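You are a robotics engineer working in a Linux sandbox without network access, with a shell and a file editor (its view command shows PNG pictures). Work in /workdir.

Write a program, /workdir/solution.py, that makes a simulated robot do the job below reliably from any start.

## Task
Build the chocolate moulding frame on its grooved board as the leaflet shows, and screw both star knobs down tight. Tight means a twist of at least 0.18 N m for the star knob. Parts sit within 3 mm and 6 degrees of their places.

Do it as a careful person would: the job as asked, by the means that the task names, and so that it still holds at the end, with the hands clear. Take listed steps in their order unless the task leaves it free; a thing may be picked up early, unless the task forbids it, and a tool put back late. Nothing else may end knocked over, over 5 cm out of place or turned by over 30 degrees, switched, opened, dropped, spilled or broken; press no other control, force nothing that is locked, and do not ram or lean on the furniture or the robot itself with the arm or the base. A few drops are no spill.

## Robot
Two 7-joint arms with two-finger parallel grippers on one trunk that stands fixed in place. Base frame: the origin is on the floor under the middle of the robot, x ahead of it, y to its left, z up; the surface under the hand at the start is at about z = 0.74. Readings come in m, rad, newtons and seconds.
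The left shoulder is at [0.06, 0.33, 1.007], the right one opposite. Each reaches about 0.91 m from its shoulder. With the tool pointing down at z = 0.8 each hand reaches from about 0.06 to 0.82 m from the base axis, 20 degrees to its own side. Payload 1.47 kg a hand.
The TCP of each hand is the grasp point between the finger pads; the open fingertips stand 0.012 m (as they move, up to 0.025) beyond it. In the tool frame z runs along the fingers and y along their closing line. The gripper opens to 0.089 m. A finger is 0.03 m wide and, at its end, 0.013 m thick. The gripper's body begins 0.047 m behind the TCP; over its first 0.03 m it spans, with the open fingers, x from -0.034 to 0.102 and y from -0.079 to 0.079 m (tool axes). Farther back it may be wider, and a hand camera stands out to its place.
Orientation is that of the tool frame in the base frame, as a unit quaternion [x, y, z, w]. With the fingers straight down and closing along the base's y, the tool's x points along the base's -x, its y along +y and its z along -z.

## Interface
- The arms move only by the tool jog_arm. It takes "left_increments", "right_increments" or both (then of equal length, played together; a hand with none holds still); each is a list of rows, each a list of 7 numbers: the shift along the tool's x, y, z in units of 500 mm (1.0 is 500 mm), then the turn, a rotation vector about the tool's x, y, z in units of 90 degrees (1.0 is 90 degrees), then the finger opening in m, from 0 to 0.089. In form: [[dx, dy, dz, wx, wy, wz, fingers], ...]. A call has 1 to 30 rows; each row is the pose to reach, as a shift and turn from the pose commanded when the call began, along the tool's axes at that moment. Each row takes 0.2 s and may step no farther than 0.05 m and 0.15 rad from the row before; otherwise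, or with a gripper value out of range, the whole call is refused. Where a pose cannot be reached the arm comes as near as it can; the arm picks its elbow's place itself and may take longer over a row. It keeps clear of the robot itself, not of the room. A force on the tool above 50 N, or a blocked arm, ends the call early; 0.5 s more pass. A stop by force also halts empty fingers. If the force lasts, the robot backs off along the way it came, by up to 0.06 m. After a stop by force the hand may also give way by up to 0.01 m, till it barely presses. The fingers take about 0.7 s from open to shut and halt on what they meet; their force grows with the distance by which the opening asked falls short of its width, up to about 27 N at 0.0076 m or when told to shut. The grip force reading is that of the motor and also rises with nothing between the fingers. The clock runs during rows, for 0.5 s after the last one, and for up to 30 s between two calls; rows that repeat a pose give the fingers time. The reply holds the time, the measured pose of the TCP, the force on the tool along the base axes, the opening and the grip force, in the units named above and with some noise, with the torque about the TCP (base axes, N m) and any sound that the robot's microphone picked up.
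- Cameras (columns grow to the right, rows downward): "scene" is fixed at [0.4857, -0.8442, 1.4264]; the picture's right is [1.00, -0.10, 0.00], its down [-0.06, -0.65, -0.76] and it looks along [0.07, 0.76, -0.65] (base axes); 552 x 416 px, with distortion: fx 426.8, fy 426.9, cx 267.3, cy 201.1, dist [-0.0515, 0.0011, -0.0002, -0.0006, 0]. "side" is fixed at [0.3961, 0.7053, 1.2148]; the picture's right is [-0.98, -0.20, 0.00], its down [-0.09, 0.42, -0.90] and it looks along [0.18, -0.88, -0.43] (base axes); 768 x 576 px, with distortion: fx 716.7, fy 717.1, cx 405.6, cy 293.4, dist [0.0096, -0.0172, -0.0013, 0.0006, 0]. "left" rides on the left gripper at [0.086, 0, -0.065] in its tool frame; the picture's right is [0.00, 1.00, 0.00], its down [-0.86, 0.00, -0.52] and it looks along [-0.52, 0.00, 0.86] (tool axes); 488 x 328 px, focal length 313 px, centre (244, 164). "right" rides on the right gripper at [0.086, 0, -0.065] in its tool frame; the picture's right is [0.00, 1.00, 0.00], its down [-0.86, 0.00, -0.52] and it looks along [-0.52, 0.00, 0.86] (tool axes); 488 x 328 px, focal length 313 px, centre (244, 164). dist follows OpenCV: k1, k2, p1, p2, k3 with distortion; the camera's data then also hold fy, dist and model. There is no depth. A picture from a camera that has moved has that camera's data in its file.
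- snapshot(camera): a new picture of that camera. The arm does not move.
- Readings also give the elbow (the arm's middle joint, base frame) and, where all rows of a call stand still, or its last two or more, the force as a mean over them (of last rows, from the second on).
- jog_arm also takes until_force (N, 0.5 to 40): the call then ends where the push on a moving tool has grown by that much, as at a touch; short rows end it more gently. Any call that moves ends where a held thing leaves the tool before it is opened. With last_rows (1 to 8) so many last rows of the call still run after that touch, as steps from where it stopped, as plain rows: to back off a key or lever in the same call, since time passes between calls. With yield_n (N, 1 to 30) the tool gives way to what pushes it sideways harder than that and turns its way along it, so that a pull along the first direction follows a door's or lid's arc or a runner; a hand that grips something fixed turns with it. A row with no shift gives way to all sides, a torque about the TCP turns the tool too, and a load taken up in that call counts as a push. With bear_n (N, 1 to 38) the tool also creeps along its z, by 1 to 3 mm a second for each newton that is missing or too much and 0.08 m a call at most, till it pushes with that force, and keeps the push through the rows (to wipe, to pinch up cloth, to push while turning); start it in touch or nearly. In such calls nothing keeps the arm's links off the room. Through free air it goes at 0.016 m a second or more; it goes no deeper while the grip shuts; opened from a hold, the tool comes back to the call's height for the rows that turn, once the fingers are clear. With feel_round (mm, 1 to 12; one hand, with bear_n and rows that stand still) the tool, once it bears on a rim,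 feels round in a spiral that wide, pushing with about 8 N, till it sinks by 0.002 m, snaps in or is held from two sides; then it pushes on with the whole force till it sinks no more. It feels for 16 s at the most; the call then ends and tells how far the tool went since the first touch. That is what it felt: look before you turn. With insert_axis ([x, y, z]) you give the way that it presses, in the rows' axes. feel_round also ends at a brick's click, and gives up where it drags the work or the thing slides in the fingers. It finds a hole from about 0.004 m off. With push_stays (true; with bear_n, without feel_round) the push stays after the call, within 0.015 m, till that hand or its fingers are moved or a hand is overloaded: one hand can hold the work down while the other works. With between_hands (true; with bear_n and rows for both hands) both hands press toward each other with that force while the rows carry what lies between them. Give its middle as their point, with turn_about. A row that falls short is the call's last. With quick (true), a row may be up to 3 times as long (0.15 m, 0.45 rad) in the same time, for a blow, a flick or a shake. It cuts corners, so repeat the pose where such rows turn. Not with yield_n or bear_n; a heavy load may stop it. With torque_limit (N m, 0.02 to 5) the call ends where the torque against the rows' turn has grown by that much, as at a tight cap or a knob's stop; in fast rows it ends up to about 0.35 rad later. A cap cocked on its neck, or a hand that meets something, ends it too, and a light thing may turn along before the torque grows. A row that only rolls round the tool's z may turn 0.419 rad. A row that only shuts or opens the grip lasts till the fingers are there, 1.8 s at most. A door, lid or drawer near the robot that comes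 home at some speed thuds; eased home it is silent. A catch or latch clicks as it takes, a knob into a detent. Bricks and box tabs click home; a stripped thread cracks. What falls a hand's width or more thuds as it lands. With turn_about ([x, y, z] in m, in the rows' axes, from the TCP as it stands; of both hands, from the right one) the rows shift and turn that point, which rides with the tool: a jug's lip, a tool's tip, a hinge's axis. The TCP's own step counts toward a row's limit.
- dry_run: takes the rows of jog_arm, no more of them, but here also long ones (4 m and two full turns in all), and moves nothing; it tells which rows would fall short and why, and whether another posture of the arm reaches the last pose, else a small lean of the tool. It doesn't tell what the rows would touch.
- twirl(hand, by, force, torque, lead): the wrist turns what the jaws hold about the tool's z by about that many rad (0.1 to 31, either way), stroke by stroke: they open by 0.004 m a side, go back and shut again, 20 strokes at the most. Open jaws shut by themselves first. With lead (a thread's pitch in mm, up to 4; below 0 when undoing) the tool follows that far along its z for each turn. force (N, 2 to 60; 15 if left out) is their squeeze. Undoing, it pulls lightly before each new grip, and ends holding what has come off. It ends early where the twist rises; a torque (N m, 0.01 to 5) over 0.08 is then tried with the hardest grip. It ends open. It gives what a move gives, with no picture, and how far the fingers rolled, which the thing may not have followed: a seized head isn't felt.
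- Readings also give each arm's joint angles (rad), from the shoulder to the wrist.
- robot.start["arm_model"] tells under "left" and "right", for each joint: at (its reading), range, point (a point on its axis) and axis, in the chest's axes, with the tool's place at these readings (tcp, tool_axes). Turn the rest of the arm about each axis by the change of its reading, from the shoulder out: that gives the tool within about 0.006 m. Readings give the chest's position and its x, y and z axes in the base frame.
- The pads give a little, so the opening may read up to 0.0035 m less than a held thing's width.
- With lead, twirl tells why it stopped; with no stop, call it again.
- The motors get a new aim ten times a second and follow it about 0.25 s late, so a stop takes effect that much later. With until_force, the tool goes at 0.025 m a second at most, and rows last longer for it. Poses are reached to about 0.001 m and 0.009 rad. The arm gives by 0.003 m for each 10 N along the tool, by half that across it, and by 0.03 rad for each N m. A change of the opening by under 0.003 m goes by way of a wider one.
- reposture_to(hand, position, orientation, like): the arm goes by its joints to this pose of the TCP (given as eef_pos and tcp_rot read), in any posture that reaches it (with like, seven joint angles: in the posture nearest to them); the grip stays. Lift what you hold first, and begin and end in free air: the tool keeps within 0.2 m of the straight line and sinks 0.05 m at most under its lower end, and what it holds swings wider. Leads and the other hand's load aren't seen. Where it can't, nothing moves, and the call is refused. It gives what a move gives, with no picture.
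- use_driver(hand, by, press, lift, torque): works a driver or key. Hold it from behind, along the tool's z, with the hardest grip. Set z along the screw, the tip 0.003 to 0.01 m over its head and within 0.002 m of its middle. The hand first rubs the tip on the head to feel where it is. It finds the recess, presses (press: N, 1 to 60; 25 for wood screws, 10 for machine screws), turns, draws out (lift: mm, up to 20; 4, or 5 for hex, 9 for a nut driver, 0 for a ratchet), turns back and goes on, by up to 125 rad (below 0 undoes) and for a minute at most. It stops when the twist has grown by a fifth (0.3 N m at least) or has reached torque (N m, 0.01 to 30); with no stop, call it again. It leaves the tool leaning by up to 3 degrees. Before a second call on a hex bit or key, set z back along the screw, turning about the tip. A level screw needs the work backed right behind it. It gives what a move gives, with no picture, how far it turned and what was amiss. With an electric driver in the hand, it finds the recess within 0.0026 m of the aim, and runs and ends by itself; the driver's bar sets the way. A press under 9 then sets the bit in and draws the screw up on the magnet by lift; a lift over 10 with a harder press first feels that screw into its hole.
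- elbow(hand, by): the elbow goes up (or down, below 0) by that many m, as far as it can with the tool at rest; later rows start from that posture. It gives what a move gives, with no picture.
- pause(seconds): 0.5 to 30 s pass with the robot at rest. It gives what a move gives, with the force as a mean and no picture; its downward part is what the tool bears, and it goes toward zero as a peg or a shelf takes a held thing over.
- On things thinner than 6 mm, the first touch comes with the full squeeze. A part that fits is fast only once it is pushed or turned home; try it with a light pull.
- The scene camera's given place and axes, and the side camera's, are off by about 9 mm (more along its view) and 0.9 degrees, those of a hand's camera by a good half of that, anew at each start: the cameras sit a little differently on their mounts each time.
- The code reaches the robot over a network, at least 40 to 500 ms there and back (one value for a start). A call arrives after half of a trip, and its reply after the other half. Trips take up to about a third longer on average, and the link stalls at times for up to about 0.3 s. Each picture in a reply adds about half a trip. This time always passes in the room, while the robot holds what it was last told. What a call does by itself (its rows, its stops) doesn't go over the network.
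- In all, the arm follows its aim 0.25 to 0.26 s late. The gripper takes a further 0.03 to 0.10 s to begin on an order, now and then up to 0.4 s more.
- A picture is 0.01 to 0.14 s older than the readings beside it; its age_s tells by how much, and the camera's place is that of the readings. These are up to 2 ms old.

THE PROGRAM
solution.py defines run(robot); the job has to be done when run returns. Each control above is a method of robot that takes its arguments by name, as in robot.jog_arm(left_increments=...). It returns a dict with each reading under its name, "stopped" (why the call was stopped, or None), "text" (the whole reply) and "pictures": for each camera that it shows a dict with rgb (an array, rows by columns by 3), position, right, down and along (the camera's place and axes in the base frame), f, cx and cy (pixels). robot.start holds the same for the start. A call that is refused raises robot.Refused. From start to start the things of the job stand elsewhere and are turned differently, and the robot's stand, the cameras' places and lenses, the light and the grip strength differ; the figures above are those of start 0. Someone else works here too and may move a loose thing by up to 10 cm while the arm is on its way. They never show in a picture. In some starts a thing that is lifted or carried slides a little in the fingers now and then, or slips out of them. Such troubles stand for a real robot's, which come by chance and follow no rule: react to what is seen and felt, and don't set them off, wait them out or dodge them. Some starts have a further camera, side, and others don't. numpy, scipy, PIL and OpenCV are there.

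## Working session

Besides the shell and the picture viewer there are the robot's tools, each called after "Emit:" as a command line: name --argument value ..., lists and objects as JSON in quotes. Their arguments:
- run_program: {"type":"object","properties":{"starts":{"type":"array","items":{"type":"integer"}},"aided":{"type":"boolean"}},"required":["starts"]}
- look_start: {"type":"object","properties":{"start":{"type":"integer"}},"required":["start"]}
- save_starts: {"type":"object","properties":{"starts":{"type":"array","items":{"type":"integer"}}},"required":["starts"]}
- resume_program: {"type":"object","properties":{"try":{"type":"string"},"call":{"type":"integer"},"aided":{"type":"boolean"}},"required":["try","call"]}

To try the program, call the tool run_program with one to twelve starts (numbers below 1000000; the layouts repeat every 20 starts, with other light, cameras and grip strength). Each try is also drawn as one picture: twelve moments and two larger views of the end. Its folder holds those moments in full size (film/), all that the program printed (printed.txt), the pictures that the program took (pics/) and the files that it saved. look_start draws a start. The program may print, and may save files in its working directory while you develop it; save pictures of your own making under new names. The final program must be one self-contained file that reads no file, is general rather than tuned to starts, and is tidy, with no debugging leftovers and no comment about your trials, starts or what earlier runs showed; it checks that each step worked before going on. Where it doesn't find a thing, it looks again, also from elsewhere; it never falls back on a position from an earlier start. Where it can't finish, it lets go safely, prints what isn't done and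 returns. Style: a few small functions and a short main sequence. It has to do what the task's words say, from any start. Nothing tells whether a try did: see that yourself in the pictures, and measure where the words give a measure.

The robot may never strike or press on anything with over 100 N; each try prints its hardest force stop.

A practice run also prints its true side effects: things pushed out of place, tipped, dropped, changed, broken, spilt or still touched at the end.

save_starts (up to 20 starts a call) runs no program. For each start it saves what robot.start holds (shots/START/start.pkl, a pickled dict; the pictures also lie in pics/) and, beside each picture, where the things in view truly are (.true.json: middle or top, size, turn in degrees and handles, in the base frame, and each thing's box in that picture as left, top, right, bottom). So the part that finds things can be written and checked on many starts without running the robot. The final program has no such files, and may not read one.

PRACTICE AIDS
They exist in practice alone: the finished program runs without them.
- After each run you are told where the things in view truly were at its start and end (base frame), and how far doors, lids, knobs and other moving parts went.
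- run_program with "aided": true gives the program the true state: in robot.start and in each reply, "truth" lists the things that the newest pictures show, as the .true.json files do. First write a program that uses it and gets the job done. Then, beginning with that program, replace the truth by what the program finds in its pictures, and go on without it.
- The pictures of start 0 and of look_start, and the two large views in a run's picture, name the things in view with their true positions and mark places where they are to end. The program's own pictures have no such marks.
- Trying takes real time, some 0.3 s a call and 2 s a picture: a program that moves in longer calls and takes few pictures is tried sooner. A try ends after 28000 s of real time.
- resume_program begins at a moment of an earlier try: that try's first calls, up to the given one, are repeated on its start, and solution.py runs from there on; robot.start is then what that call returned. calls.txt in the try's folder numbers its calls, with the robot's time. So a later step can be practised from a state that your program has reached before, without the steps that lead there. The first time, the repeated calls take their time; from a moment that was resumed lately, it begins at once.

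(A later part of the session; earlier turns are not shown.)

```bash
cd /workdir; cat src/e_grips.py
```

```text
# ---------------------------------------------------------------- choosing grips

# hold is the tool's pose in the part's frame. The fingers may come at it leant, and right it as they shut.
Grip = namedtuple("Grip", "arm hold leant width opening firm", defaults=[True])
LEANS = sorted(np.arange(-7, 8) * 0.06, key=abs)
PITCHES = (0, 0.15, -0.15, 0.3, -0.3, 0.45, 0.6)


def section(kind, side):
    """Width and height where the fingers take a part from this side."""
    return abs(side[:3, :3].T @ (kind.size - UP * kind.lips))[1:]


def finger_depth(kind, side, lean):
    """How deep the fingers take a part; at a flat one the lower finger goes on until it meets the table."""
    return min(kind.depth, abs(side[:3, 2] @ kind.size) + 0.002 - (section(kind, side)[0] / 2 + 0.011) * abs(lean))


def hold_on(kind, side, offset, pitch=0.0, lean=0.0):
    """The tool in a part's frame, upright and leant: offset toward the camera's side, pitch raises that side."""
    height, depth = section(kind, side)[1], finger_depth(kind, side, lean)
    pads = pose(UP * kind.lips / 2) @ side @ pose((-offset, 0, (height - depth) / 2))
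    tool = pose(UP * (0.015 * abs(np.sin(pitch)) - depth / 2), (0, pitch, 0)) @ FINGERS_DOWN @ pose(-UP * fingertip(0))
    return pads @ tool, pads @ pose(turn=(lean, 0, 0)) @ tool


def crowding(tcp, opening, points):
    """A cost that grows as the hand comes within 3 mm of the points."""
    x, y, z = apply(inv(tcp), points).T
    tip, inner = fingertip(opening), opening / 2
    hand = ((span(0.030), (inner, inner + 0.011), tip), (span(0.032), (inner, inner + 0.015), tip - 0.012),
            (span(0.036), (inner, inner + 0.028), -0.012), ((-0.034, 0.11), (-1, 0.079), -0.047))
    room = min(np.max([back - x, x - front, near - abs(y), abs(y) - far, z - end], axis=0).min()
               for (back, front), (near, far), end in hand)
    return 1e5 * max(0.003 - room, 0) ** 2


def seat_pose(arm, hold, target, start):
    """The tool pose, if any, that brings a held part to its target: with the least turn from start,
    or for a knob with the most room to turn it clockwise."""
    liked = 3 * np.pi if target.kind is KNOB else arm.angles(start)[0]
    poses = filter(arm.reaches, (target.frame @ turn @ hold for turn in target.kind.turns))
    return min(poses, key=lambda tcp: abs(arm.angles(tcp)[0] - liked), default=None)


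def choose_grip(bench, part, seat, chance):
    """The easiest grip that lifts the part and, where that can be, also serves to seat it."""
    kind, side, target = part.kind, upper_side(part.frame), bench.seated(seat)
    here, there, width = bench.obstacles(part), bench.obstacles(target), section(kind, side)[0]
    bites = {lean: finger_depth(kind, side, lean) - width / 2 * abs(lean) for lean in LEANS}
    leans = [lean for lean in LEANS if bites[lean] > 0.004]
    best = np.inf, None
    for lean, pitch, (rank, offset), turn, arm in product(
            leans, PITCHES, enumerate(kind.offsets), kind.turns, bench.arms):
        firm = part.upright() or bites[lean] > 0.008
        cost = 0.15 * rank + abs(pitch) + abs(lean) * (3 + 30 * abs(offset)) + 3 * (not firm) + chance()
        if cost > best[0]:
            continue
        hold, leant = hold_on(kind, side @ turn, offset, pitch, lean)
        tcp = part.frame @ leant
        if not arm.reaches(tcp):
            continue
        cost += arm.stretch(tcp) + 3 * max((tcp @ CAMERA)[0, 3] - bench.board.frame[0, 3] - 0.22, 0)
        if not part.upright():
            cost += 9 * (offset < 0.02)
        elif kind is seat.kind:
            end = None if kind is KNOB and pitch else seat_pose(arm, hold, target, tcp)
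            cost += 4 if end is None else min(0.2 * abs(arm.angles(end)[0] - arm.angles(tcp)[0])
                                              + crowding(end, width + 0.006, there), 4)
        for play in (0.013, 0.007):
            opening = width + play + kind.depth * abs(lean)
            total = cost - 30 * play + 0.4 + crowding(tcp, opening, here)
            if total < best[0]:
                best = total, Grip(arm, hold, leant, width, opening, firm)
    if not best[1]:
        raise Stuck(f"the {kind.name} is out of reach")
    return best[1]


def righting_grip(bench, knob, chance):
    """A grip on a fallen knob, by its hub or its rim, from which the hand can tip it far toward upright."""
    axis, points, grips = knob.frame[:3, 2], bench.obstacles(knob), []
    flat = axis[2] < -0.8
    width, level = (0.018, -0.007) if flat else (0.034, 0.005)
    yaws = yaw_of(bench.board.frame) + np.arange(16) * np.pi / 8 if flat else [np.arctan2(-axis[1], -axis[0])]
    for arm, yaw, pitch, lean, play in product(
            bench.arms, yaws, (-0.42, -0.25, 0, 0.25, 0.5), (0,) if flat else (0, 0.2, -0.2), (0.016, 0.008)):
        pads = pose(apply(knob.frame, UP * level), UP * yaw) @ pose(turn=(lean, 0, 0)) @ pose(turn=(0, pitch, 0))
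        tcp = pads @ FINGERS_DOWN @ pose(-UP * 0.021)
        if arm.reaches(tcp):
            hold = inv(knob.frame) @ tcp
            cost = pitch + 5 * abs(lean) - 30 * play + arm.stretch(tcp) + crowding(tcp, width + play, points)
            grips.append((cost + chance(), Grip(arm, hold, hold, width, width + play)))
    if not grips:
        raise Stuck("the star knob is out of reach")
    return min(grips, key=lambda option: option[0])[1]


def resting(arm):
    """The tool pose, but for its place, in which the held part lies level; a knob is tipped toward upright."""
    part = arm.held.moved(arm.tcp)
    if part.kind is not KNOB:
        return pose(turn=UP * yaw_of(part.frame)) @ inv(upper_side(part.frame)) @ inv(arm.held.frame)
    axis = arm.held.frame[:3, 2]
    pitch = (np.arctan2(axis[0], -axis[2]) + 1) % (2 * np.pi) - 1
    return tool_pose((0, 0, 0), arm.angles(arm.tcp)[0]) @ pose(turn=(0, min(pitch, 0.98), 0))


def free_spot(bench, arm):
    """A tool pose that sets the held part down on bare table, near the board and if possible in easy reach."""
    bare = np.uint8(plan_map(bench.overview, "table", TABLE) > 0.7)
    for thing in [bench.board] + bench.things():
        outline = (np.vstack(thing.solids()) - GRID[0, 0])[:, :2] / CELL
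        cv2.fillConvexPoly(bare, cv2.convexHull(np.int32(outline)), 0)
    room = cv2.distanceTransform(bare, cv2.DIST_L2, 3) * CELL
    level = resting(arm)
    part = arm.held.moved(level)
    level = pose(-part.frame[:3, 3] * (1, 1, 0) + UP * (TABLE - part.lowest())) @ level
    spine = np.vstack([apply(arm.held.frame, block(np.linspace(*span(part.kind.size[0]), 12), [0], [0])),
                       block([0], [0], (0, -0.04, -0.08))])
    away = np.linalg.norm((GRID - arm.shoulder)[..., :2], axis=2)
    for reach, margin in product((0.62, 0.68, 0.9), (0.045, 0.03, 0.018)):
        places = GRID[::3, ::3][((room > margin) & (away < reach))[::3, ::3]]
        for place, turn in product(places[np.argsort(np.linalg.norm(places - bench.board.frame[:3, 3], axis=1))],
                                   (0, 0.4, -0.4, 0.8, -0.8, 1.2, -1.2, 1.57, -1.57)):
            tcp = pose(place, UP * turn) @ level
            if sample(room, (apply(tcp, spine) - GRID[0, 0])[None, :, :2] / CELL).min() > margin and arm.reaches(tcp):
                return tcp
    raise Stuck(f"there is no room to put the {part.kind.name} down")
```

```bash
cd /workdir; cat src/f_main.py
```

```text
# ---------------------------------------------------------------- handling

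TWIST = 0.3
THREAD_PITCH = 1.25
NUDGES = 0.0012 * np.array([(0, 0, 0), (1, 0, 0), (-1, 0, 0), (0, 1, 0), (0, -1, 0), (2, 0, 0), (-2, 0, 0),
                            (1, 1, 0), (-1, -1, 0), (1, -1, 0), (-1, 1, 0), (0, 2, 0), (0, -2, 0)])


def close_on(part, grip):
    """Feel the way to a part and shut the fingers on it, if they get deep enough."""
    arm, start, goal = grip.arm, grip.arm.tcp, part.frame @ grip.leant
    if not arm.move(goal, step=0.004, until_force=6):
        arm.grip(grip.width + 0.005)
        arm.move(goal, step=0.002, until_force=4)
    if distance(arm.tcp, goal) < 0.009:
        arm.grip(0.0)
        if abs(arm.gap - grip.width) < (0.006 if part.kind is KNOB else 0.003):
            arm.held = Thing(part.kind, pose((inv(arm.tcp) @ goal)[:3, 3] * (1, 0, 1)) @ inv(grip.hold))
            return
        arm.grip(max(grip.opening, arm.gap + 0.006))
    arm.move(start, step=0.008)
    raise Mishap(f"the fingers didn't get hold of the {part.kind.name}")


def grasp(bench, part, grip):
    """Take hold of a part after a last look at it; gives the way out."""
    arm = bench.use(grip.arm)
    arm.opening = grip.opening
    out = unit(np.cross((part.frame @ grip.leant)[:3, 1], np.cross(UP, (part.frame @ grip.leant)[:3, 1])))
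    arm.travel(pose(0.05 * out) @ part.frame @ grip.leant)
    view, = bench.unhidden(part, [photo(arm, 0.6)])
    align(part, [view], NEAR, (6, 4, 2))
    if confirmed([(part, view)]) < 0.45:
        raise Mishap(f"the {part.kind.name} has been moved")
    arm.settle(pose(0.022 * out) @ part.frame @ grip.leant)
    close_on(part, grip)
    bench.loose.remove(part)
    return out


def lift(arm, out):
    if not arm.move(pose(0.03 * out) @ arm.tcp, step=0.005, until_force=15):
        arm.release()
        raise Mishap("a part is caught and won't lift")


def fit_in_hand(held, tcp, view):
    """Where a picture shows the held part: as it was unless sagging between the pads fits clearly better."""
    best, was, closing = held.moved(tcp), tcp @ held.frame, abs(held.frame[1, :3])
    slack = np.r_[0.0005 + 0.005 * abs(was[2, :3]) * (1 - closing), 0.004 + 0.08 * closing]
    align(best, [view], np.minimum(slack, [0.001] * 3 + [0.005] * 3), (6, 4, 2))
    best.score = confirmed([(best, view)]) + 0.1
    for sag, pitch in product((0, 0.005), (0, -0.1, 0.1, -0.25, 0.25)):
        if best.score < 0.95:
            fit = held.moved(raised(tcp, -sag) @ pose(UP * 0.018, (0, pitch, 0)) @ pose(-UP * 0.018))
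            align(fit, [view], slack, (10, 6, 4, 2))
            unlikely = 0.3 * np.linalg.norm(turn_of(inv(fit.frame) @ was)) + 20 * max((fit.frame - was)[2, 3], 0)
            fit.score = confirmed([(fit, view)]) - unlikely
            best = max(best, fit, key=lambda thing: thing.score)
    return best


def look_in_hand(arm):
    """See how the held part sits in the fingers by now; gives the picture without the part."""
    view = photo(arm, 0.5)
    part = fit_in_hand(arm.held, arm.tcp, view)
    if part.score < 0.45:
        raise Mishap(f"the {part.kind.name} sits askew in the fingers")
    slide = inv(arm.tcp) @ part.frame @ inv(arm.held.frame)
    shift, pitch = (apply(slide, UP * 0.018) - UP * 0.018) * (1, 0, 1), turn_of(slide) * (0, 1, 0)
    shift *= np.linalg.norm(shift) > 0.002
    pitch *= np.linalg.norm(pitch) * part.kind.size[0] > 0.005
    arm.held = arm.held.moved(pose(UP * 0.018 + shift, pitch) @ pose(-UP * 0.018))
    return view.without(part.solids())


def put_aside(bench, arm):
    goal = free_spot(bench, bench.use(arm))
    arm.travel(raised(goal, 0.03))
    arm.move(raised(goal, -0.004), step=0.003, until_force=6)
    bench.loose.append(arm.held.moved(arm.tcp))
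    arm.release()


def lower_in(arm, goal):
    """Lower the held part to its goal; where it catches on an edge, try a little to the side."""
    for nudge in NUDGES @ (goal @ arm.held.frame)[:3, :3].T:
        aim = pose(nudge) @ goal
        if nudge.any():
            arm.move(raised(aim, arm.tcp[2, 3] - goal[2, 3] + 0.003))
        arm.move(raised(aim, -0.006), step=0.003, until_force=8)
        if arm.tcp[2, 3] < goal[2, 3] + 0.0025:
            return
    if arm.tcp[2, 3] > goal[2, 3] + 0.006:
        raise Mishap(f"the {arm.held.kind.name} won't go into its place")


def start_thread(arm, goal):
    """Feel the held knob onto its stud and turn it, jaws shut, until a light pull shows that it has caught."""
    middle = pose(arm.held.frame[:3, 3])
    for _ in range(3):
        arm.move(goal, step=0.003, until_force=4)
        arm.play([arm.tcp] * 3, bear_n=10, feel_round=4)
        for _ in range(2):
            arm.play([arm.tcp @ middle @ pose(turn=UP * 0.14 * k) @ inv(middle) for k in range(1, 15)], bear_n=8)
        before = arm.tcp
        arm.move(raised(before, 0.012), step=0.002, until_force=4)
        if distance(arm.tcp, before) < 0.006:
            return
        arm.settle(raised(goal, 0.017))
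    raise Mishap("the star knob doesn't catch on its thread")


def insert(bench, arm, seat):
    """Carry the held part to its seat and lower it in; False if this grip doesn't serve."""
    for height, last in ((0.075, False), (seat.drop + 0.01, False), (seat.drop + 0.007, True)):
        goal = seat_pose(arm, inv(arm.held.frame), bench.seated(seat), arm.tcp)
        if goal is None or (seat.kind is KNOB and goal[2, 2] > -0.995):
            return False
        if last:
            arm.settle(raised(goal, height))
        else:
            arm.travel(raised(goal, height))
            if not bench.unmoved(look_in_hand(arm)):
                raise Mishap("the board has been moved")
    if seat.kind is KNOB:
        start_thread(arm, goal)
    else:
        lower_in(arm, goal)
    return True


def twist_reached(stop):
    """The twist that twirl's reason for stopping tells of."""
    figure = re.search(r"([0-9.]+) N m", stop)
    return float(figure[1]) if figure else TWIST * ("torque" in stop)


def screw_down(arm):
    """Turn the gripped knob until it is tight."""
    arm.held, twist = None, 0.0
    for _ in range(6):
        stop = arm.read(arm.robot.twirl(hand=arm.side, by=25, lead=THREAD_PITCH, torque=TWIST))["stopped"]
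        twist = twist_reached(stop or "")
        if stop and not 0 < twist < 0.25:
            break
    arm.release()
    if twist < 0.2:
        raise Mishap("the star knob didn't come tight")


def hand_over(bench, giver):
    """Pass the held part to the other hand, which takes it a quarter turn nearer to its top."""
    taker, = (arm for arm in bench.arms if arm is not giver)
    kind, upright = giver.held.kind, giver.held.frame
    meeting = (np.clip(bench.board.frame[0, 3] + 0.05, 0.45, 0.6), 0, TRAVEL_HEIGHT + 0.01)
    facing = inv(upright) @ FINGERS_DOWN
    side = max((quarter @ turn for quarter in QUARTERS for turn in kind.turns),
               key=lambda turn: np.trace(inv(turn) @ facing))
    tilt = pose(meeting, (-giver.sign * np.pi / 4, 0, 0))
    turn = max(kind.turns[::-1], key=lambda turn: round((tilt @ turn @ inv(side))[1, 2] * taker.sign, 1))
    giver.travel(pose(meeting) @ turn @ inv(side) @ inv(upright))
    giver.travel(tilt @ turn @ inv(side) @ inv(upright))
    look_in_hand(giver)
    part = giver.held.moved(giver.tcp)
    taken = side @ inv(turn) @ QUARTERS[giver.sign] @ turn @ kind.turns[1]
    apart = 0.085 - abs(inv(giver.held.frame)[0, 3])
    hold, _ = hold_on(kind, taken, next(offset for offset in kind.offsets + (apart,) if offset >= max(apart, 0.02)))
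    width = section(kind, taken)[0]
    taker.opening = width + 0.022
    taker.travel(part.frame @ hold @ pose(-UP * 0.12))
    taker.settle(part.frame @ hold @ pose(-UP * 0.03))
    close_on(part, Grip(taker, hold, hold, width, taker.opening))
    giver.held = None
    giver.grip(giver.gap + 0.02)
    giver.move(giver.tcp @ pose(-UP * 0.1), step=0.015)
    bench.use(taker).travel(pose(meeting) @ turn @ kind.turns[1] @ inv(taken) @ hold)
    return taker


def carry(bench, grip, seat):
    """Bring the held part into the seat, or else to a better place on the table; True if it got to the seat."""
    arm, kind = grip.arm, grip.arm.held.kind
    while grip.firm and kind is not KNOB and arm.held.frame[2, 2] > -0.6:
        arm = hand_over(bench, arm)
    wanted = grip.firm and kind is seat.kind and not any(map(bench.on_board, bench.loose))
    if not (wanted and insert(bench, arm, seat)):
        put_aside(bench, arm)
        return False
    if kind is KNOB:
        screw_down(arm)
    else:
        arm.release()
    return True


def advance(bench, seat, chance):
    """Bring one part to the seat, or one move nearer to it."""
    part = bench.next_part(seat)
    if seat.kind is not KNOB and bench.sits(part, seat):
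        bench.loose.remove(part)
        bench.filled.append(seat)
        return
    fallen = part.kind is KNOB and not part.upright()
    grip = righting_grip(bench, part, chance) if fallen else choose_grip(bench, part, seat, chance)
    way_out = grasp(bench, part, grip)
    if bench.on_stud(part, seat):
        screw_down(grip.arm)
    else:
        lift(grip.arm, way_out)
        if not carry(bench, grip, seat):
            return
    if not bench.holds(seat):
        raise Mishap(f"the {seat.kind.name} is not home in its place")
    bench.filled.append(seat)


def free_hands(bench):
    for arm in bench.arms:
        if arm.held:
            put_aside(bench, arm)


def build(bench):
    """Fill the seats in the leaflet's order; after a mishap, free the hands and look at everything anew."""
    random, mishaps, lost = np.random.default_rng(0), [], True
    for _ in range(120):
        if not bench.empty():
            return
        seat = bench.empty()[0]
        if mishaps.count(seat) > 8:
            break
        try:
            if lost:
                free_hands(bench)
                bench.survey()
                lost = False
            else:
                advance(bench, seat, lambda: 0.3 * min(mishaps.count(seat), 4) * random.random())
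        except Mishap as why:
            print(f"{why}; looking again")
            mishaps.append(seat)
            lost = True
    raise Stuck("the tries are used up")


def withdraw(bench):
    """Put down whatever is still held and take the hands clear of the work."""
    for arm in bench.arms:
        try:
            if arm.held:
                put_aside(bench, arm)
            arm.travel(arm.home)
        except (Mishap, Stuck, arm.robot.Refused) as why:
            print(f"The {arm.side} hand stays where it is: {why}.")


def run(robot):
    bench = Bench(robot)
    try:
        for arm in bench.arms:
            arm.unfold()
        build(bench)
        print("The frame is built and both star knobs are tight.")
    except (Mishap, Stuck, robot.Refused) as why:
        print(f"Stopped: {why}. Not done:", ", ".join(seat.kind.name for seat in bench.empty()))
    withdraw(bench)
```

```bash
cd /workdir; cat src/b_shapes.py; cat src/d_bench.py
```

```text
# ---------------------------------------------------------------- shapes of the parts

BOARD_TOP = TABLE + 0.028
PITCH, RAIL_OFFSET, STUD = 0.054, 0.068, 0.1315


def span(size, middle=0.0):
    return middle - size / 2, middle + size / 2


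def block(x, y, z):
    """Corners of a box from its three ranges."""
    return np.array([(a, b, c) for a in x for b in y for c in z], float)


def rectangle(x, y, z):
    return np.array([(x[0], y[0], z), (x[1], y[0], z), (x[1], y[1], z), (x[0], y[1], z)])


def ring(radius, z, count=24):
    angle = np.arange(count) * 2 * np.pi / count
    return np.c_[radius * np.cos(angle), radius * np.sin(angle), np.full(count, z)]


def line(a, b, spacing=0.003):
    """Points between two corners, each with the line's direction."""
    count = max(int(np.linalg.norm(b - a) / spacing), 1)
    return np.array([(a + (b - a) * (k + 0.5) / count, unit(b - a)) for k in range(count)])


def loop(corners, spacing=0.003):
    return np.vstack([line(a, b, spacing) for a, b in zip(corners, np.roll(corners, -1, axis=0))])


def jutting_edges(boxes, spacings):
    """Points on the convex edges of a union of boxes, spaced by the edge's axis."""
    rows = np.vstack([line(box[i], box[i + bit], spacing) for box in boxes
                      for bit, spacing in zip((4, 2, 1), spacings) for i in range(8) if not i & bit])
    around = rows[:, :1] + 1e-4 * block((-1, 1), (-1, 1), (-1, 1))
    inside = np.any([((around > b[0]) & (around < b[7])).all(2) for b in boxes], axis=0)
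    return rows[inside.sum(1) <= 2]


class Kind:
    """A sort of part: x runs along it, y across it, z points up once it is in its place.

    Convex pieces make up its body and edges may form its outline. Marks are lines on its top
    with a darker side to their left. The fingers take it depth deep, at one of the offsets from
    its middle (best first), where it is less high by its lips. Each of its turns leaves it the same.
    """

    def __init__(self, name, colour, size, pieces, edges, marks=(), depth=0.0, offsets=(0.0,), lips=0.0, turns=2):
        self.name, self.colour, self.size, self.pieces = name, colour, np.array(size), pieces
        self.edges, self.marks = edges, np.reshape(marks, (-1, 2, 3))
        self.depth, self.offsets, self.lips = depth, offsets, lips
        self.turns = [pose(turn=UP * 2 * np.pi * k / turns) for k in range(turns)]
        self.slack = np.array([0.02, 0.02, 0.01, 0.1, 0.008 / size[0], 0.02 / size[0]])


def face_rim(x, y, z):
    """Marks round a top face, close together across the part."""
    corners = rectangle(x, y, z)[::-1]
    return np.vstack([line(corners[k], corners[k - 3], 0.001 if k % 2 else 0.004) for k in range(4)])


def notched(name, colour, size, notches, cut, **more):
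    """A bar with notches (middle, width) cut into its top, or from below if cut is negative."""
    length, thickness, height = size
    stops = [-length / 2, *[x for middle, width in notches for x in span(width, middle)], length / 2]
    rim = np.sign(cut) * height / 2
    levels = sorted((-rim, rim - cut)), sorted((rim - cut, rim))
    boxes = [block(x, span(thickness), z) for k, x in enumerate(zip(stops, stops[1:]))
             for z in levels[:2 - k % 2]]
    return Kind(name, colour, size, boxes, jutting_edges(boxes, (0.004, 0.0015, 0.002)), **more)


def slat(name, colour, thickness):
    notches = [(-RAIL_OFFSET, 0.016), (0, 0.010), (RAIL_OFFSET, 0.016)]
    stops = [-0.088, *[x for middle, width in notches for x in span(width + 0.0002, middle)], 0.088]
    marks = np.vstack([face_rim(x, span(thickness), 0.015) for x in np.reshape(stops, (-1, 2))])
    return notched(name, colour, (0.176, thickness, 0.030), notches, 0.0137, marks=marks,
                   depth=0.018, offsets=(0.03, -0.03, 0.055, -0.055))


def rail(name, colour, length, thickness):
    notches = [(k * PITCH, 0.016 if abs(k) == 2 else 0.010) for k in range(-2, 3)]
    marks = face_rim(span(length), span(thickness), 0.013)
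    return notched(name, colour, (length, thickness, 0.026), notches, -0.0137, marks=marks,
                   depth=0.014, offsets=(0.08, 0.027, -0.027, -0.08))


def grooved_board():
    """The board's frame lies in its top face."""
    x, y = span(0.316), span(0.2)
    rims = [rectangle(span(0.018 if abs(k) == 2 else 0.012, k * PITCH), span(0.1796), 0)
            for k in range(-2, 3)]
    body = [block(x, y, (-0.0235, 0))]
    return Kind("board", "board", (0.316, 0.2, 0.0), body, jutting_edges(body, [0.004] * 3),
                np.vstack([loop(r, 0.006) for r in rims + [rectangle(x, y, 0)[::-1]]]))


def star_knob():
    """Two of the knob's six lobes lie on its y axis, where the fingers take it."""
    radius = 0.0162 - 0.0017 * np.cos(np.arange(48) * np.pi / 4)
    low, high = ring(radius, 0.0, 48), ring(radius, 0.011, 48)
    foot, neck = ring(0.009, -0.012), ring(0.009, 0.0)
    lobes = [np.vstack([np.roll(rim, -8 * k, axis=0)[:9] for rim in (low, high)] + [(0, 0, 0), (0, 0, 0.012)])
             for k in range(6)]
    flanks = [line(a, b, 0.002) for a, b in (*zip(low[4::8], high[4::8]), *zip(foot[::2], neck[::2]))]
    return Kind("star knob", "black", (0.036, 0.031, 0.024), lobes + [np.vstack([foot, neck])],
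                np.vstack([loop(low), loop(high), loop(foot), *flanks]), depth=0.012, turns=6)


BOARD = grooved_board()
CROSS_SLAT, END_SLAT = slat("cross slat", "pale", 0.008), slat("end slat", "dark", 0.014)
DIVIDING_RAIL = rail("dividing rail", "pale", 0.246, 0.008)
SIDE_RAIL = rail("side rail", "dark", 0.292, 0.014)
CLAMP_BAR = notched("clamp bar", "metal", (0.172, 0.024, 0.020), [(0, 0.154)], -0.008, lips=0.008,
                    marks=loop(ring(0.005, 0.010), 0.001), depth=0.010, offsets=(0.0, 0.03, -0.03, 0.055, -0.055))
KNOB = star_knob()
STUDS = [np.vstack([ring(0.004, z, 8) for z in np.arange(0, 0.05, 0.004)]) + (x, 0, 0) for x in span(2 * STUD)]

# A seat: its step in the leaflet, its x, y, z and yaw on the board, and how far its part sinks into it.
Seat = namedtuple("Seat", "step kind place drop")
SEATS = [*[Seat(2, END_SLAT if abs(k) == 2 else CROSS_SLAT, (k * PITCH, 0, 0.011, np.pi / 2), 0.004)
           for k in range(-2, 3)],
         *[Seat(3, SIDE_RAIL if k else DIVIDING_RAIL, (0, k * RAIL_OFFSET, 0.013, 0), 0.026) for k in (1, 0, -1)],
         *[Seat(4, CLAMP_BAR, (k * STUD, 0, 0.028, np.pi / 2), 0.022) for k in (1, -1)],
         *[Seat(5, KNOB, (k * STUD, 0, 0.050, 0), 0.010) for k in (1, -1)]]


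class Thing:
    def __init__(self, kind, frame):
        self.kind, self.frame, self.score = kind, frame, 0.0

    def solids(self):
        return [apply(self.frame, piece) for piece in self.kind.pieces]

    def lowest(self):
        return np.vstack(self.solids())[:, 2].min()

    def highest(self):
        return np.vstack(self.solids())[:, 2].max()

    def moved(self, frame):
        return Thing(self.kind, frame @ self.frame)

    def upright(self):
        return self.frame[2, 2] > 0.8

    def coloured(self):
        """What shows the thing's own colour: the steep faces of metal and of fallen parts are dark or mirror."""
        up = self.frame[2, :3]
        if self.kind is KNOB and abs(up[2]) < 0.8:
            return [apply(self.frame, piece[piece[:, :2] @ up[:2] > -0.003]) for piece in self.kind.pieces]
        if self.kind.colour != "metal" and abs(up[1]) < 0.9:
            return self.solids()
        axis = np.argmax(abs(up))
        heights = [piece[:, axis] * up[axis] for piece in self.kind.pieces]
        return [solid[h > h.mean()] for solid, h in zip(self.solids(), heights)]


def fingertip(gap):
    """How far the fingertips stand beyond the TCP."""
    return float(np.interp(gap, (0.03, 0.05, 0.07, OPEN), (0.025, 0.0232, 0.019, 0.0125)))


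def fingers(gap):
    """The two fingers in the tool frame."""
    tip, inner = fingertip(gap), gap / 2
    finger = np.vstack([block(span(0.030), (inner, inner + 0.008), (tip,)),
                        block(span(0.032), (inner, inner + 0.014), (tip - 0.012,)),
                        block(span(0.034), (inner, inner + 0.028), (-0.045,))])
    return [finger, finger * (1, -1, 1)]


# ---------------------------------------------------------------- keeping track of the table

NEAR = np.array([0.002, 0.002, 0.001, 0.005, 0.005, 0.015])


def photo(arm, scale=1.0):
    return View(arm, arm.robot.snapshot(camera=arm.side)["pictures"][arm.side], scale)


def yaw_of(frame):
    return np.arctan2(frame[1, 0], frame[0, 0])


def convincing(fit):
    return fit.score > 0.5


def clutter_near(thing, views):
    """Points at a holder's height wherever the table isn't bare close to a thing."""
    bare = np.max([plan_map([view], "table", TABLE) for view in views], axis=0)
    points = GRID[cv2.dilate(bare, np.ones((3, 3))) < 0.3] + UP * (TABLE + 0.016)
    outside = (abs(apply(inv(thing.frame), points)) - thing.kind.size / 2).max(1)
    return points[(outside > 0.005) & (outside < 0.045)]


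class Bench:
    """The arms and what they have seen: the board, its filled seats and the loose parts."""

    def __init__(self, robot):
        self.arms = [Arm(robot, side) for side in ("left", "right")]
        self.board, self.filled, self.loose = None, [], []
        self.overview, self.surveys, self.clutter = [], 0, np.zeros((0, 3))

    def seated(self, seat):
        return Thing(seat.kind, self.board.frame @ pose(seat.place[:3], UP * seat.place[3]))

    def empty(self):
        return [seat for seat in SEATS if seat not in self.filled]

    def things(self):
        return [self.seated(seat) for seat in self.filled] + self.loose

    def others(self, thing):
        return [other for other in self.things() if not same_place(thing, other)]

    def on_board(self, thing):
        points = apply(inv(self.board.frame) @ thing.frame, thing.kind.edges[:, 0])
        return ((abs(points[:, :2]) < BOARD.size[:2] / 2).all(1) & (points[:, 2] > 0)).any()

    def obstacles(self, thing):
        """Points on all that a hand at this thing could meet."""
        top = block(np.linspace(*span(0.316), 40), np.linspace(*span(0.2), 26), [0])
        return np.vstack([apply(self.board.frame, np.vstack([top, *STUDS])), self.clutter]
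                         + [apply(other.frame, other.kind.edges[:, 0]) for other in self.others(thing)])

    def unhidden(self, thing, views):
        """The views, blind wherever something else may hide the thing."""
        solids = [solid for other in self.others(thing) if other.highest() > thing.highest() - 0.004
                  for solid in other.solids()]
        return [view.without(solids) for view in views]

    def use(self, arm):
        """Send the other arm out of this one's way."""
        for other in self.arms:
            if other is not arm:
                other.travel(other.home)
        return arm

    def look(self, arm, tcp):
        self.use(arm).opening = OPEN
        arm.travel(tcp)
        return photo(arm)

    def around(self, thing):
        """Two close views of a thing, from both its sides as far as an arm gets there."""
        middle, away = thing.frame[:3, 3], 0.19 + 0.25 * thing.kind.size[0]
        arms = sorted(self.arms, key=lambda arm: np.linalg.norm(arm.shoulder - middle))
        for pitch, arm, side in product((0.4, 0.25, 0.55, 0.1, 0.7, -0.05, 0.85, -0.2), arms, (0, 1, 0.5, 1.5)):
            poses = [viewpoint(middle, away, yaw_of(thing.frame) + (side + 0.5) * np.pi, p) for p in (pitch - 0.7, pitch)]
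            if all(map(arm.reaches, poses)) and (side % 1 == 0 or thing.kind is KNOB or pitch < 0):
                return [self.look(arm, tcp) for tcp in poses]
        raise Mishap(f"no camera gets near the {thing.kind.name}")

    def sweep(self):
        """Pictures of the whole table from above, from other places each time."""
        shift = 0.03 * np.sin(2.0 * self.surveys)
        self.surveys += 1
        stops = ((0.42, 0.38), (0.58, 0.38), (0.74, 0.38), (0.74, 0.1), (0.58, 0.1), (0.42, 0.1))
        self.overview = [self.look(arm, viewpoint((x + shift, y * arm.sign + shift, TABLE), 0.42, np.pi, 0))
                         for arm in self.arms for x, y in stops]

    def calibrate(self, board):
        """Fit the board and the mounts of both cameras to views from all round it."""
        views = []
        for arm in self.arms[::-1]:
            for away, yaw, pitch in ((0.25, 4.0, 0.75), (0.27, 2.9, 0.45), (0.3, 1.57, 0.1), (0.26, 0.2, 0.7)):
                poses = [viewpoint(board.frame[:3, 3] + (0, arm.sign * shift, 0), away, yaw * arm.sign, pitch)
                         for shift in np.arange(0, 0.2, 0.02)]
                views += [self.look(arm, tcp) for tcp in list(filter(arm.reaches, poses))[:1]]
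        for arm in self.arms:
            arm.mount = np.eye(4)
        align(board, views, FLAT, (24, 16, 10, 6, 4, 3, 2, 2), self.arms)

    def find_board(self):
        known = [self.board.frame] if self.board else []
        rough = list(candidates(BOARD, "wood", self.overview, [BOARD_TOP], table_top(self.overview)))
        boards = [Thing(BOARD, frame) for frame in known + rough[:3]]
        if not boards:
            raise Mishap("the board is not in sight")
        board = max(boards, key=lambda board: align(board, self.overview, FLAT, (16, 10, 6, 4, 2)))
        ahead = self.board.frame[:3, 0] if self.board else (0, 1, 0)
        board.frame = max((board.frame @ turn for turn in BOARD.turns), key=lambda frame: frame[:3, 0] @ ahead)
        if not self.board:
            self.calibrate(board)
            if board.score < 0.7:
                raise Mishap("the board doesn't fit its pictures")
        self.board = board

    def survey(self):
        """Find everything anew, and make sure that the uppermost seated parts are still in place."""
        self.sweep()
        self.find_board()
        self.loose = []
        for seat in [seat for seat in self.filled if seat.step == self.filled[-1].step]:
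            if not self.holds(seat):
                self.filled.remove(seat)
        seated = [solid for seat in self.filled for solid in self.seated(seat).solids()]
        wanted = [seat.kind for seat in self.empty()]
        found = detect(dict.fromkeys(wanted), [view.without(seated) for view in self.overview], self.board)
        if wanted[0] is KNOB:
            found[:0] = filter(convincing, [self.occupant(self.empty()[0])])
        self.loose = [thing for k, thing in enumerate(found)
                      if sum(better.kind is thing.kind for better in found[:k]) < wanted.count(thing.kind)]

    def refit_board(self, views):
        board = Thing(BOARD, self.board.frame)
        if align(board, self.unhidden(board, views), NEAR, (6, 4, 2, 2)) > 0.4:
            self.board = board

    def on_stud(self, thing, seat):
        offset = inv(self.seated(seat).frame) @ thing.frame
        return thing.kind is seat.kind is KNOB and offset[2, 2] > 0.98 and np.linalg.norm(offset[:2, 3]) < 0.003

    def sits(self, thing, seat):
        """Whether a fitted thing lies in a seat, well within what the job allows."""
        offset = inv(self.seated(seat).frame) @ thing.frame
        rise = offset[2, 3] + abs(offset[2, 0]) * thing.kind.size[0] / 2
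        return (thing.kind is seat.kind and thing.score > 0.45 and offset[2, 2] > 0.995 and -0.004 < rise < 0.0028
                and np.linalg.norm(offset[:2, 3]) < 0.0028 and (seat.kind is KNOB or abs(offset[1, 0]) < 0.07))

    def unmoved(self, view):
        """Whether a picture shows the board and its parts where they were."""
        things = [self.board] + [self.seated(seat) for seat in self.filled]
        return confirmed([(thing, *self.unhidden(thing, [view])) for thing in things], 3) > 0.55

    def occupant(self, seat):
        """The best fit of a seat's part to new pictures of that seat."""
        expected = self.seated(seat)
        views = self.around(expected)
        self.refit_board([view.without(expected.solids()) for view in views])
        return identify(seat.kind, self.seated(seat).frame, self.unhidden(expected, views), self.board)

    def holds(self, seat):
        return self.sits(self.occupant(seat), seat)

    def inspect(self, part):
        """A close fit of a loose part, which takes its place in the list."""
        views = self.around(part)
        fit = identify(part.kind, part.frame, self.unhidden(part, views), self.board)
        if not convincing(fit):
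            raise Mishap(f"the {part.kind.name} is not where it was seen")
        self.loose[self.loose.index(part)], self.clutter = fit, clutter_near(fit, views)
        return fit

    def next_part(self, seat):
        """What lies astray on the board comes first, else the part nearest to the seat."""
        strays = [thing for thing in self.loose if self.on_board(thing)]
        if strays:
            return self.inspect(max(strays, key=Thing.highest))
        parts = [thing for thing in self.loose if thing.kind is seat.kind]
        if not parts:
            raise Mishap(f"no {seat.kind.name} is in sight")
        return self.inspect(min(parts, key=lambda thing: distance(thing.frame, self.seated(seat).frame)))
```

```bash
cd /workdir; cat src/c_vision.py
```

```text
# ---------------------------------------------------------------- pictures

def ramp(values, zero, one):
    return np.clip((values - zero) / (one - zero), 0, 1)


def sample(image, pixels):
    pixels = np.clip(pixels, -9, 9999).astype(np.float32)
    return cv2.remap(image, pixels[..., 0], pixels[..., 1], cv2.INTER_LINEAR)


def colour_maps(rgb, arm):
    """How well each pixel fits each material; the blue table gives the white balance and the brightness."""
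    logs = np.log(rgb + 2)
    ratios, light = logs[..., :2] - logs[..., 1:], rgb.mean(2)
    blue = (ratios.sum(2) < -0.3) & (light > 40)
    if blue.mean() > 0.15:
        arm.tints.append(np.median(ratios[blue], axis=0) - (-0.35, -0.23))
    tint = np.median(arm.tints, axis=0) if arm.tints else (0, 0)
    shade = light / float(np.median(light[blue] if blue.mean() > 0.15 else light))
    unbleached = ramp(light, 255, 170)
    red, yellow = (ratios[..., k] - float(tint[k]) * unbleached for k in range(2))
    warmth, hue = red + yellow, red - 0.7 * yellow
    pale = ramp(yellow, 0.09, 0.17) * ramp(hue, -0.05, -0.09)
    return {"table": ramp(warmth, -0.3, -0.45) * ramp(light, 10, 25),
            "wood": ramp(warmth, 0.15, 0.3),
            "board": ramp(warmth, 0.35, 0.5) * ramp(hue, -0.11, -0.07) * ramp(hue, 0.14, 0.08),
            "pale": pale,
            "dark": ramp(warmth, 0.3, 0.45) * ramp(hue, 0.06, 0.12) * ramp(hue, 0.55, 0.4),
            "metal": ramp(abs(warmth + 0.06), 0.3, 0.18) * ramp(shade, 0.8, 1.1) * (1 - pale),
            "black": np.maximum(ramp(abs(warmth), 0.38, 0.25) * ramp(shade, 1.05, 0.8), ramp(shade, 0.33, 0.22))}


class View:
    """A hand camera's picture with the place that it was taken from."""

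    def __init__(self, arm, picture, scale=1.0):
        self.arm, self.focal = arm, picture["f"] * scale
        self.centre = np.array([picture["cx"], picture["cy"]]) * scale - 0.5
        self.nominal = arm.tcp @ CAMERA
        self.nominal[:3, :3] = np.transpose([picture["right"], picture["down"], picture["along"]])
        rgb = cv2.resize(picture["rgb"].astype(np.float32), None, fx=scale, fy=scale, interpolation=cv2.INTER_AREA)
        self.rgb = cv2.GaussianBlur(rgb, (0, 0), 0.7)
        self.colours = colour_maps(self.rgb, arm)
        self.sight = np.pad(np.ones(np.subtract(self.rgb.shape[:2], 6), np.float32), 3)
        self.sight = self.without([apply(arm.tcp, finger) for finger in fingers(arm.gap)]).sight

    @property
    def camera(self):
        return self.nominal @ self.arm.mount

    def project(self, points):
        camera = self.camera
        local = (points - camera[:3, 3]) @ camera[:3, :3]
        return local[..., :2] / np.maximum(local[..., 2:], 0.005) * self.focal + self.centre

    def paint(self, solids, zoom=1):
        """The mask of convex solids, zoom times as fine as the picture."""
        mask = np.zeros(np.multiply(self.sight.shape, zoom), np.uint8)
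        for solid in solids:
            corners = np.floor((self.project(solid) + 0.5) * zoom).astype(np.int32)
            cv2.fillConvexPoly(mask, cv2.convexHull(corners), 1)
        return mask

    def without(self, solids):
        """The same view, blind where these solids stand."""
        view = copy.copy(self)
        view.sight = self.sight * cv2.erode(1 - self.paint(solids), np.ones((5, 5)))
        return view


# ---------------------------------------------------------------- fitting shapes to pictures

MOUNT_SLACK = np.array([0.006, 0.006, 0.008, 0.01, 0.01, 0.01])
LEVEL = np.array([0.02, 0.02, 0.01, 0.002, 0.002, 0.5])
FLAT = np.array([0.02, 0.02, 0.002, 0.002, 0.002, 0.1])


def visible_lines(thing, view):
    """Points of the outline and marks in sight: model rows, pixels, outward normals, outline flags."""
    kind = thing.kind
    facing = (inv(thing.frame) @ view.camera)[2, 3] > kind.size[2] / 2
    rows = np.vstack([kind.edges, kind.marks]) if facing else kind.edges
    pixels = view.project(apply(thing.frame, rows[:, 0]))
    tangents = unit(view.project(apply(thing.frame, rows[:, 0] + 1e-4 * rows[:, 1])) - pixels)
    normals = tangents[:, ::-1] * (1, -1)
    across = pixels[:, None] + normals[:, None] * np.array([[-2.0], [-0.5], [0.5], [2.0]])
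    inside = sample(view.paint(thing.coloured(), 4), across * 4 + 1.5)
    before, after = inside[:, :2].sum(1), inside[:, 2:].sum(1)
    outline = np.arange(len(rows)) < len(kind.edges)
    keep = np.where(outline, (before + after == 2) & (before != after), before + after == 4)
    keep &= sample(view.sight, across).min(1) > 0.9
    normals[outline & (before < after)] *= -1
    return rows[keep], pixels[keep], normals[keep], outline[keep]


def find_edges(thing, view, reach):
    """For each model point in sight, the edge that the picture shows within reach pixels of it."""
    rows, pixels, normals, outline = visible_lines(thing, view)
    if not len(rows):
        return rows, pixels, normals, outline
    steps = np.arange(-reach - 3, reach + 2.1, 0.5)
    paths = pixels[:, None] + normals[:, None] * steps[:, None]
    rgb, own = sample(view.rgb, paths), sample(view.colours[thing.kind.colour], paths)
    drop = (rgb[:, 4:-6] - rgb[:, 8:-2]) * sample(view.sight, paths)[:, 6:-4, None]
    change = np.linalg.norm(drop, axis=2)
    stands_out = 0.7 if thing.kind.colour in ("pale", "dark") else 1
    beyond = np.where(outline[:, None], 1 - stands_out * own[:, 10:], drop.sum(2) > 0)
    peaks = (change >= cv2.dilate(change, np.ones((1, 5)))) & (change > 7)
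    strength = peaks * np.maximum(own[:, :-10], own[:, 2:-8]) * beyond * np.sqrt(change / 12)
    best = np.argmax(strength * (1 - 0.4 * abs(steps[6:-4]) / reach), axis=1)
    return rows, pixels + normals * steps[best + 6, None], normals, strength[np.arange(len(rows)), best] > 0.3


def misfit(thing, views, edges):
    return np.concatenate([((view.project(apply(thing.frame, rows[:, 0])) - pixels) * normals).sum(1)
                           for view, (rows, pixels, normals, _) in zip(views, edges)])


def confirmed(pairs, tolerance=1.6):
    """For pairs of thing and view: the share of lines, upright or level in the picture, found in their places."""
    hits, upright = [], []
    for thing, view in pairs:
        edge = find_edges(thing, view, int(tolerance) + 1)
        hits.append(edge[3] & (abs(misfit(thing, [view], [edge])) < tolerance))
        upright.append(abs(edge[2][:, 0]) > 0.7)
    hits, upright = np.concatenate(hits), np.concatenate(upright)
    return np.sqrt(np.prod([(hits[group].sum() + 1) / (group.sum() + 2) for group in (upright, ~upright)]))


def agreement(thing, views):
    """From 0 to 1: how much of the thing's outline the pictures confirm, on each side of a long one."""
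    if thing.kind is KNOB:
        return confirmed([(thing, view) for view in views])
    edges = [find_edges(thing, view, 2) for view in views]
    rows, _, normals, found = map(np.concatenate, zip(*edges))
    hits = found & (abs(misfit(thing, views, edges)) < 2.1)
    axes = np.vstack([np.diff(view.project(apply(thing.frame, edge[0][:, :1] + [(0, 0, 0), (1e-4, 0, 0)])), axis=1)[:, 0]
                      for view, edge in zip(views, edges)])
    left = axes[:, 0] * normals[:, 1] > axes[:, 1] * normals[:, 0]
    lengthwise, end = abs(rows[:, 1, 0]) > 0.7, thing.kind.size[0] / 2 - 0.006
    sides = (lengthwise & left, lengthwise & ~left,
             ~lengthwise & (rows[:, 0, 0] > end), ~lengthwise & (rows[:, 0, 0] < -end))
    worst = min((hits[side].sum() + 1) / (side.sum() + 2) for side in sides)
    return np.sqrt(worst * hits.sum() / (len(hits) + 5))


def align(thing, views, slack, reaches=(12, 8, 5, 3, 2), arms=(), roll=np.eye(4)):
    """Move the thing onto its edges in the pictures, and with it the given arms' camera mounts.

    slack tells how far it may be off, along and about the axes that it had before roll. Gives the agreement.
    """
    start = thing.frame @ inv(roll)
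    slack = np.concatenate([slack] + [MOUNT_SLACK] * len(arms))
    values = np.concatenate([np.zeros(6)] + [np.r_[arm.mount[:3, 3], turn_of(arm.mount)] for arm in arms])

    def errors_at(values):
        thing.frame = start @ pose(values[:3], values[3:6]) @ roll
        for arm, mount in zip(arms, values[6:].reshape(-1, 6)):
            arm.mount = pose(mount[:3], mount[3:])
        return misfit(thing, views, edges)

    for reach in reaches:
        edges = [find_edges(thing, view, reach) for view in views]
        found = np.concatenate([edge[3] for edge in edges])
        errors = errors_at(values)
        slopes = np.transpose([errors_at(values + 1e-5 * nudge) - errors for nudge in np.eye(len(values))]) / 1e-5
        change = np.zeros(len(values))
        for scale in np.geomspace(reach, max(reach / 4, 1), 8):
            weighted = slopes.T * found / (2 + 2 * ((errors + slopes @ change) / scale) ** 2) ** 2
            change = -np.linalg.solve(weighted @ slopes + np.diag(slack ** -2.0),
                                      weighted @ errors + values / slack ** 2)
        values = values + change
        errors_at(values)
    thing.score = agreement(thing, views)
    return thing.score


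# ---------------------------------------------------------------- finding things

CELL = 0.003
GRID = np.stack(np.meshgrid(np.arange(0.12, 1.0, CELL), np.arange(-0.8, 0.7, CELL), [0.0]), -1)[:, :, 0]


def plan_map(views, colour, height):
    """The share of the views that show a colour at each cell of a level plane; steep views count most."""
    total, weights = 0, 1e-4
    plane = np.array([[CELL, 0, GRID[0, 0, 0]], [0, CELL, GRID[0, 0, 1]], [0, 0, height], [0, 0, 1]])
    for view in views:
        lens = np.array([[view.focal, 0, view.centre[0]], [0, view.focal, view.centre[1]], [0, 0, 1]])
        seen = cv2.warpPerspective(cv2.merge([view.colours[colour], view.sight]), lens @ inv(view.camera)[:3] @ plane,
                                   GRID.shape[1::-1], flags=cv2.WARP_INVERSE_MAP | cv2.INTER_LINEAR)
        x, y, z = view.camera[:3, 3] - UP * height
        weight = seen[..., 1] / (1 + ((GRID[:1, :, 0] - x) ** 2 + (GRID[:, :1, 1] - y) ** 2) / z ** 2) ** 3
        total, weights = total + weight * seen[..., 0], weights + weight
    return np.float32(total / weights)


def table_top(views):
    """The cells that lie on the table."""
    blue = cv2.erode(np.uint8(plan_map(views, "table", TABLE) > 0.8), np.ones((5, 5)))
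    top = np.zeros_like(blue)
    if blue.any():
        cv2.fillConvexPoly(top, cv2.convexHull(cv2.findNonZero(blue)), 1)
    return cv2.dilate(top, np.ones((11, 11))) > 0


def footprint(kind):
    """Points with weights that reward a kind's colour on its top and punish the same colour round it."""
    length, width = kind.size[0] / 2, max(kind.size[1] / 2 - 0.005, 0.001)
    along, across = np.linspace(-1, 1, 16) * (length - 0.006), np.array([-width, 0, width])
    beside = max(kind.size[1:]) / 2 + 0.016
    groups = (block(along, across, [0]), block(along, (-beside, beside), [0]),
              block(np.outer((-1, 1), length + np.array([0.008, 0.014, 0.02])).ravel(), across, [0]))
    return np.vstack(groups), np.concatenate([np.full(len(g), w / len(g)) for g, w in zip(groups, (1, -0.7, -0.7))])


def candidates(kind, colour, views, heights, region):
    """Rough poses where the pictures show a colour in the kind's shape, best first."""
    points, weights = footprint(kind)
    fits = [np.zeros((1, 5))]
    for height in heights:
        seen = plan_map(views, colour, height)
        cells = np.argwhere((cv2.dilate(seen, np.ones((3, 3))) > 0.6) & region)
        cells = cells[::len(cells) // 6000 + 1]
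        for yaw in np.arange(0, np.pi, max(0.014 / kind.size[0], 0.05)) if len(cells) else ():
            offsets = apply(pose(turn=UP * yaw), points)[:, :2] / CELL
            fit = sample(seen, cells[:, None, ::-1] + offsets) @ weights
            places = GRID[tuple(cells.T)] + UP * height
            fits.append(np.c_[fit, places, np.full(len(fit), yaw)][fit > 0.4])
    fits = np.vstack(fits)[1:]
    for _ in range(8):
        if not len(fits):
            break
        best = fits[np.argmax(fits[:, 0])]
        frame = pose(best[1:4], UP * best[4])
        offset = abs(apply(inv(frame), fits[:, 1:4]))
        fits = fits[(offset[:, 0] > kind.size[0] / 2 + 0.01) | (offset[:, 1] > kind.size[1] / 2 + 0.014)]
        yield frame


def postures(kind, frame):
    """The ways in which a kind can lie near a rough pose: a level frame, a roll, and how far they may be off."""
    if kind is not KNOB:
        level = frame @ upper_side(frame)
        return [(level, roll, kind.slack) for roll in QUARTERS]
    flat, toppled = product(np.arange(3) * np.pi / 9, (0, np.pi)), product(np.arange(8) * np.pi / 4, (1.11, np.pi / 2))
    return [(pose(frame[:3, 3], UP * yaw), pose(turn=(roll, 0, 0)), LEVEL) for yaw, roll in (*flat, *toppled)]


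def clearance(thing, board):
    """How far a thing hovers above the table or the board."""
    points = apply(thing.frame, thing.kind.edges[:, 0])
    over = (abs(apply(inv(board.frame), points)[:, :2]) < BOARD.size[:2] / 2 - 0.004).all(1)
    return (points[:, 2] - np.where(over, BOARD_TOP - 0.002, TABLE)).min()


def blackness(thing, views):
    """The share of a thing's silhouette that the pictures show black."""
    masks = [view.paint(thing.solids()) * view.sight for view in views]
    black = sum((mask * view.colours["black"]).sum() for mask, view in zip(masks, views))
    return black / (sum(mask.sum() for mask in masks) + 1)


def plausibility(thing, board, views):
    """Things don't sink into what bears them, mostly rest on it and mostly stand upright; knobs are black."""
    resting = np.interp(clearance(thing, board), (-0.012, -0.004, 0.004, 0.008), (0, 1, 1, 0.92))
    colour = ramp(blackness(thing, views), 0.3, 0.6) if thing.kind is KNOB else 1
    return resting * colour * (1 if thing.upright() else 0.92)


def identify(kind, frame, views, board):
    """The best fit of a kind near a rough pose, whichever way up it lies."""
    def worth(view):
        offset = view.camera[:3, 3] - frame[:3, 3]
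        seen = sample(view.sight, view.project(apply(frame, kind.edges[None, ::5, 0]))).mean()
        return seen * unit(offset)[2] ** 2 / np.linalg.norm(offset)

    views, things = sorted(views, key=worth)[-3:], []
    for level, roll, slack in postures(kind, frame):
        thing = Thing(kind, level @ roll)
        thing.frame = raised(thing.frame, max(-clearance(thing, board), 0))
        thing.score = align(thing, views, slack, roll=roll) * plausibility(thing, board, views)
        things.append(thing)
    return max(things, key=lambda thing: thing.score)


def same_place(a, b):
    offset = abs(apply(inv(a.frame), b.frame[:3, 3]))
    parallel = abs(a.frame[:3, 0] @ b.frame[:3, 0]) > 0.95 or a.kind is KNOB
    return (a.kind.colour == b.kind.colour and parallel
            and offset[0] < a.kind.size[0] / 2 and np.hypot(*offset[1:]) < max(a.kind.size[1], 0.011))


def detect(kinds, views, board):
    """All things of these kinds that the pictures show, best fit first; a short kind also fits part of a long one."""
    heights, region = TABLE + np.array([0.012, 0.026, 0.045, 0.065]), table_top(views)
    fits = [identify(kind, frame, views, board) for kind in kinds
            for frame in candidates(kind, kind.colour, views, heights, region)]
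    things = []
    for thing in sorted(fits, key=lambda thing: -thing.score - 2 * thing.kind.size[0]):
        if thing.score > 0.3 and not any(same_place(other, thing) or same_place(thing, other) for other in things):
            things.append(thing)
    return things
```

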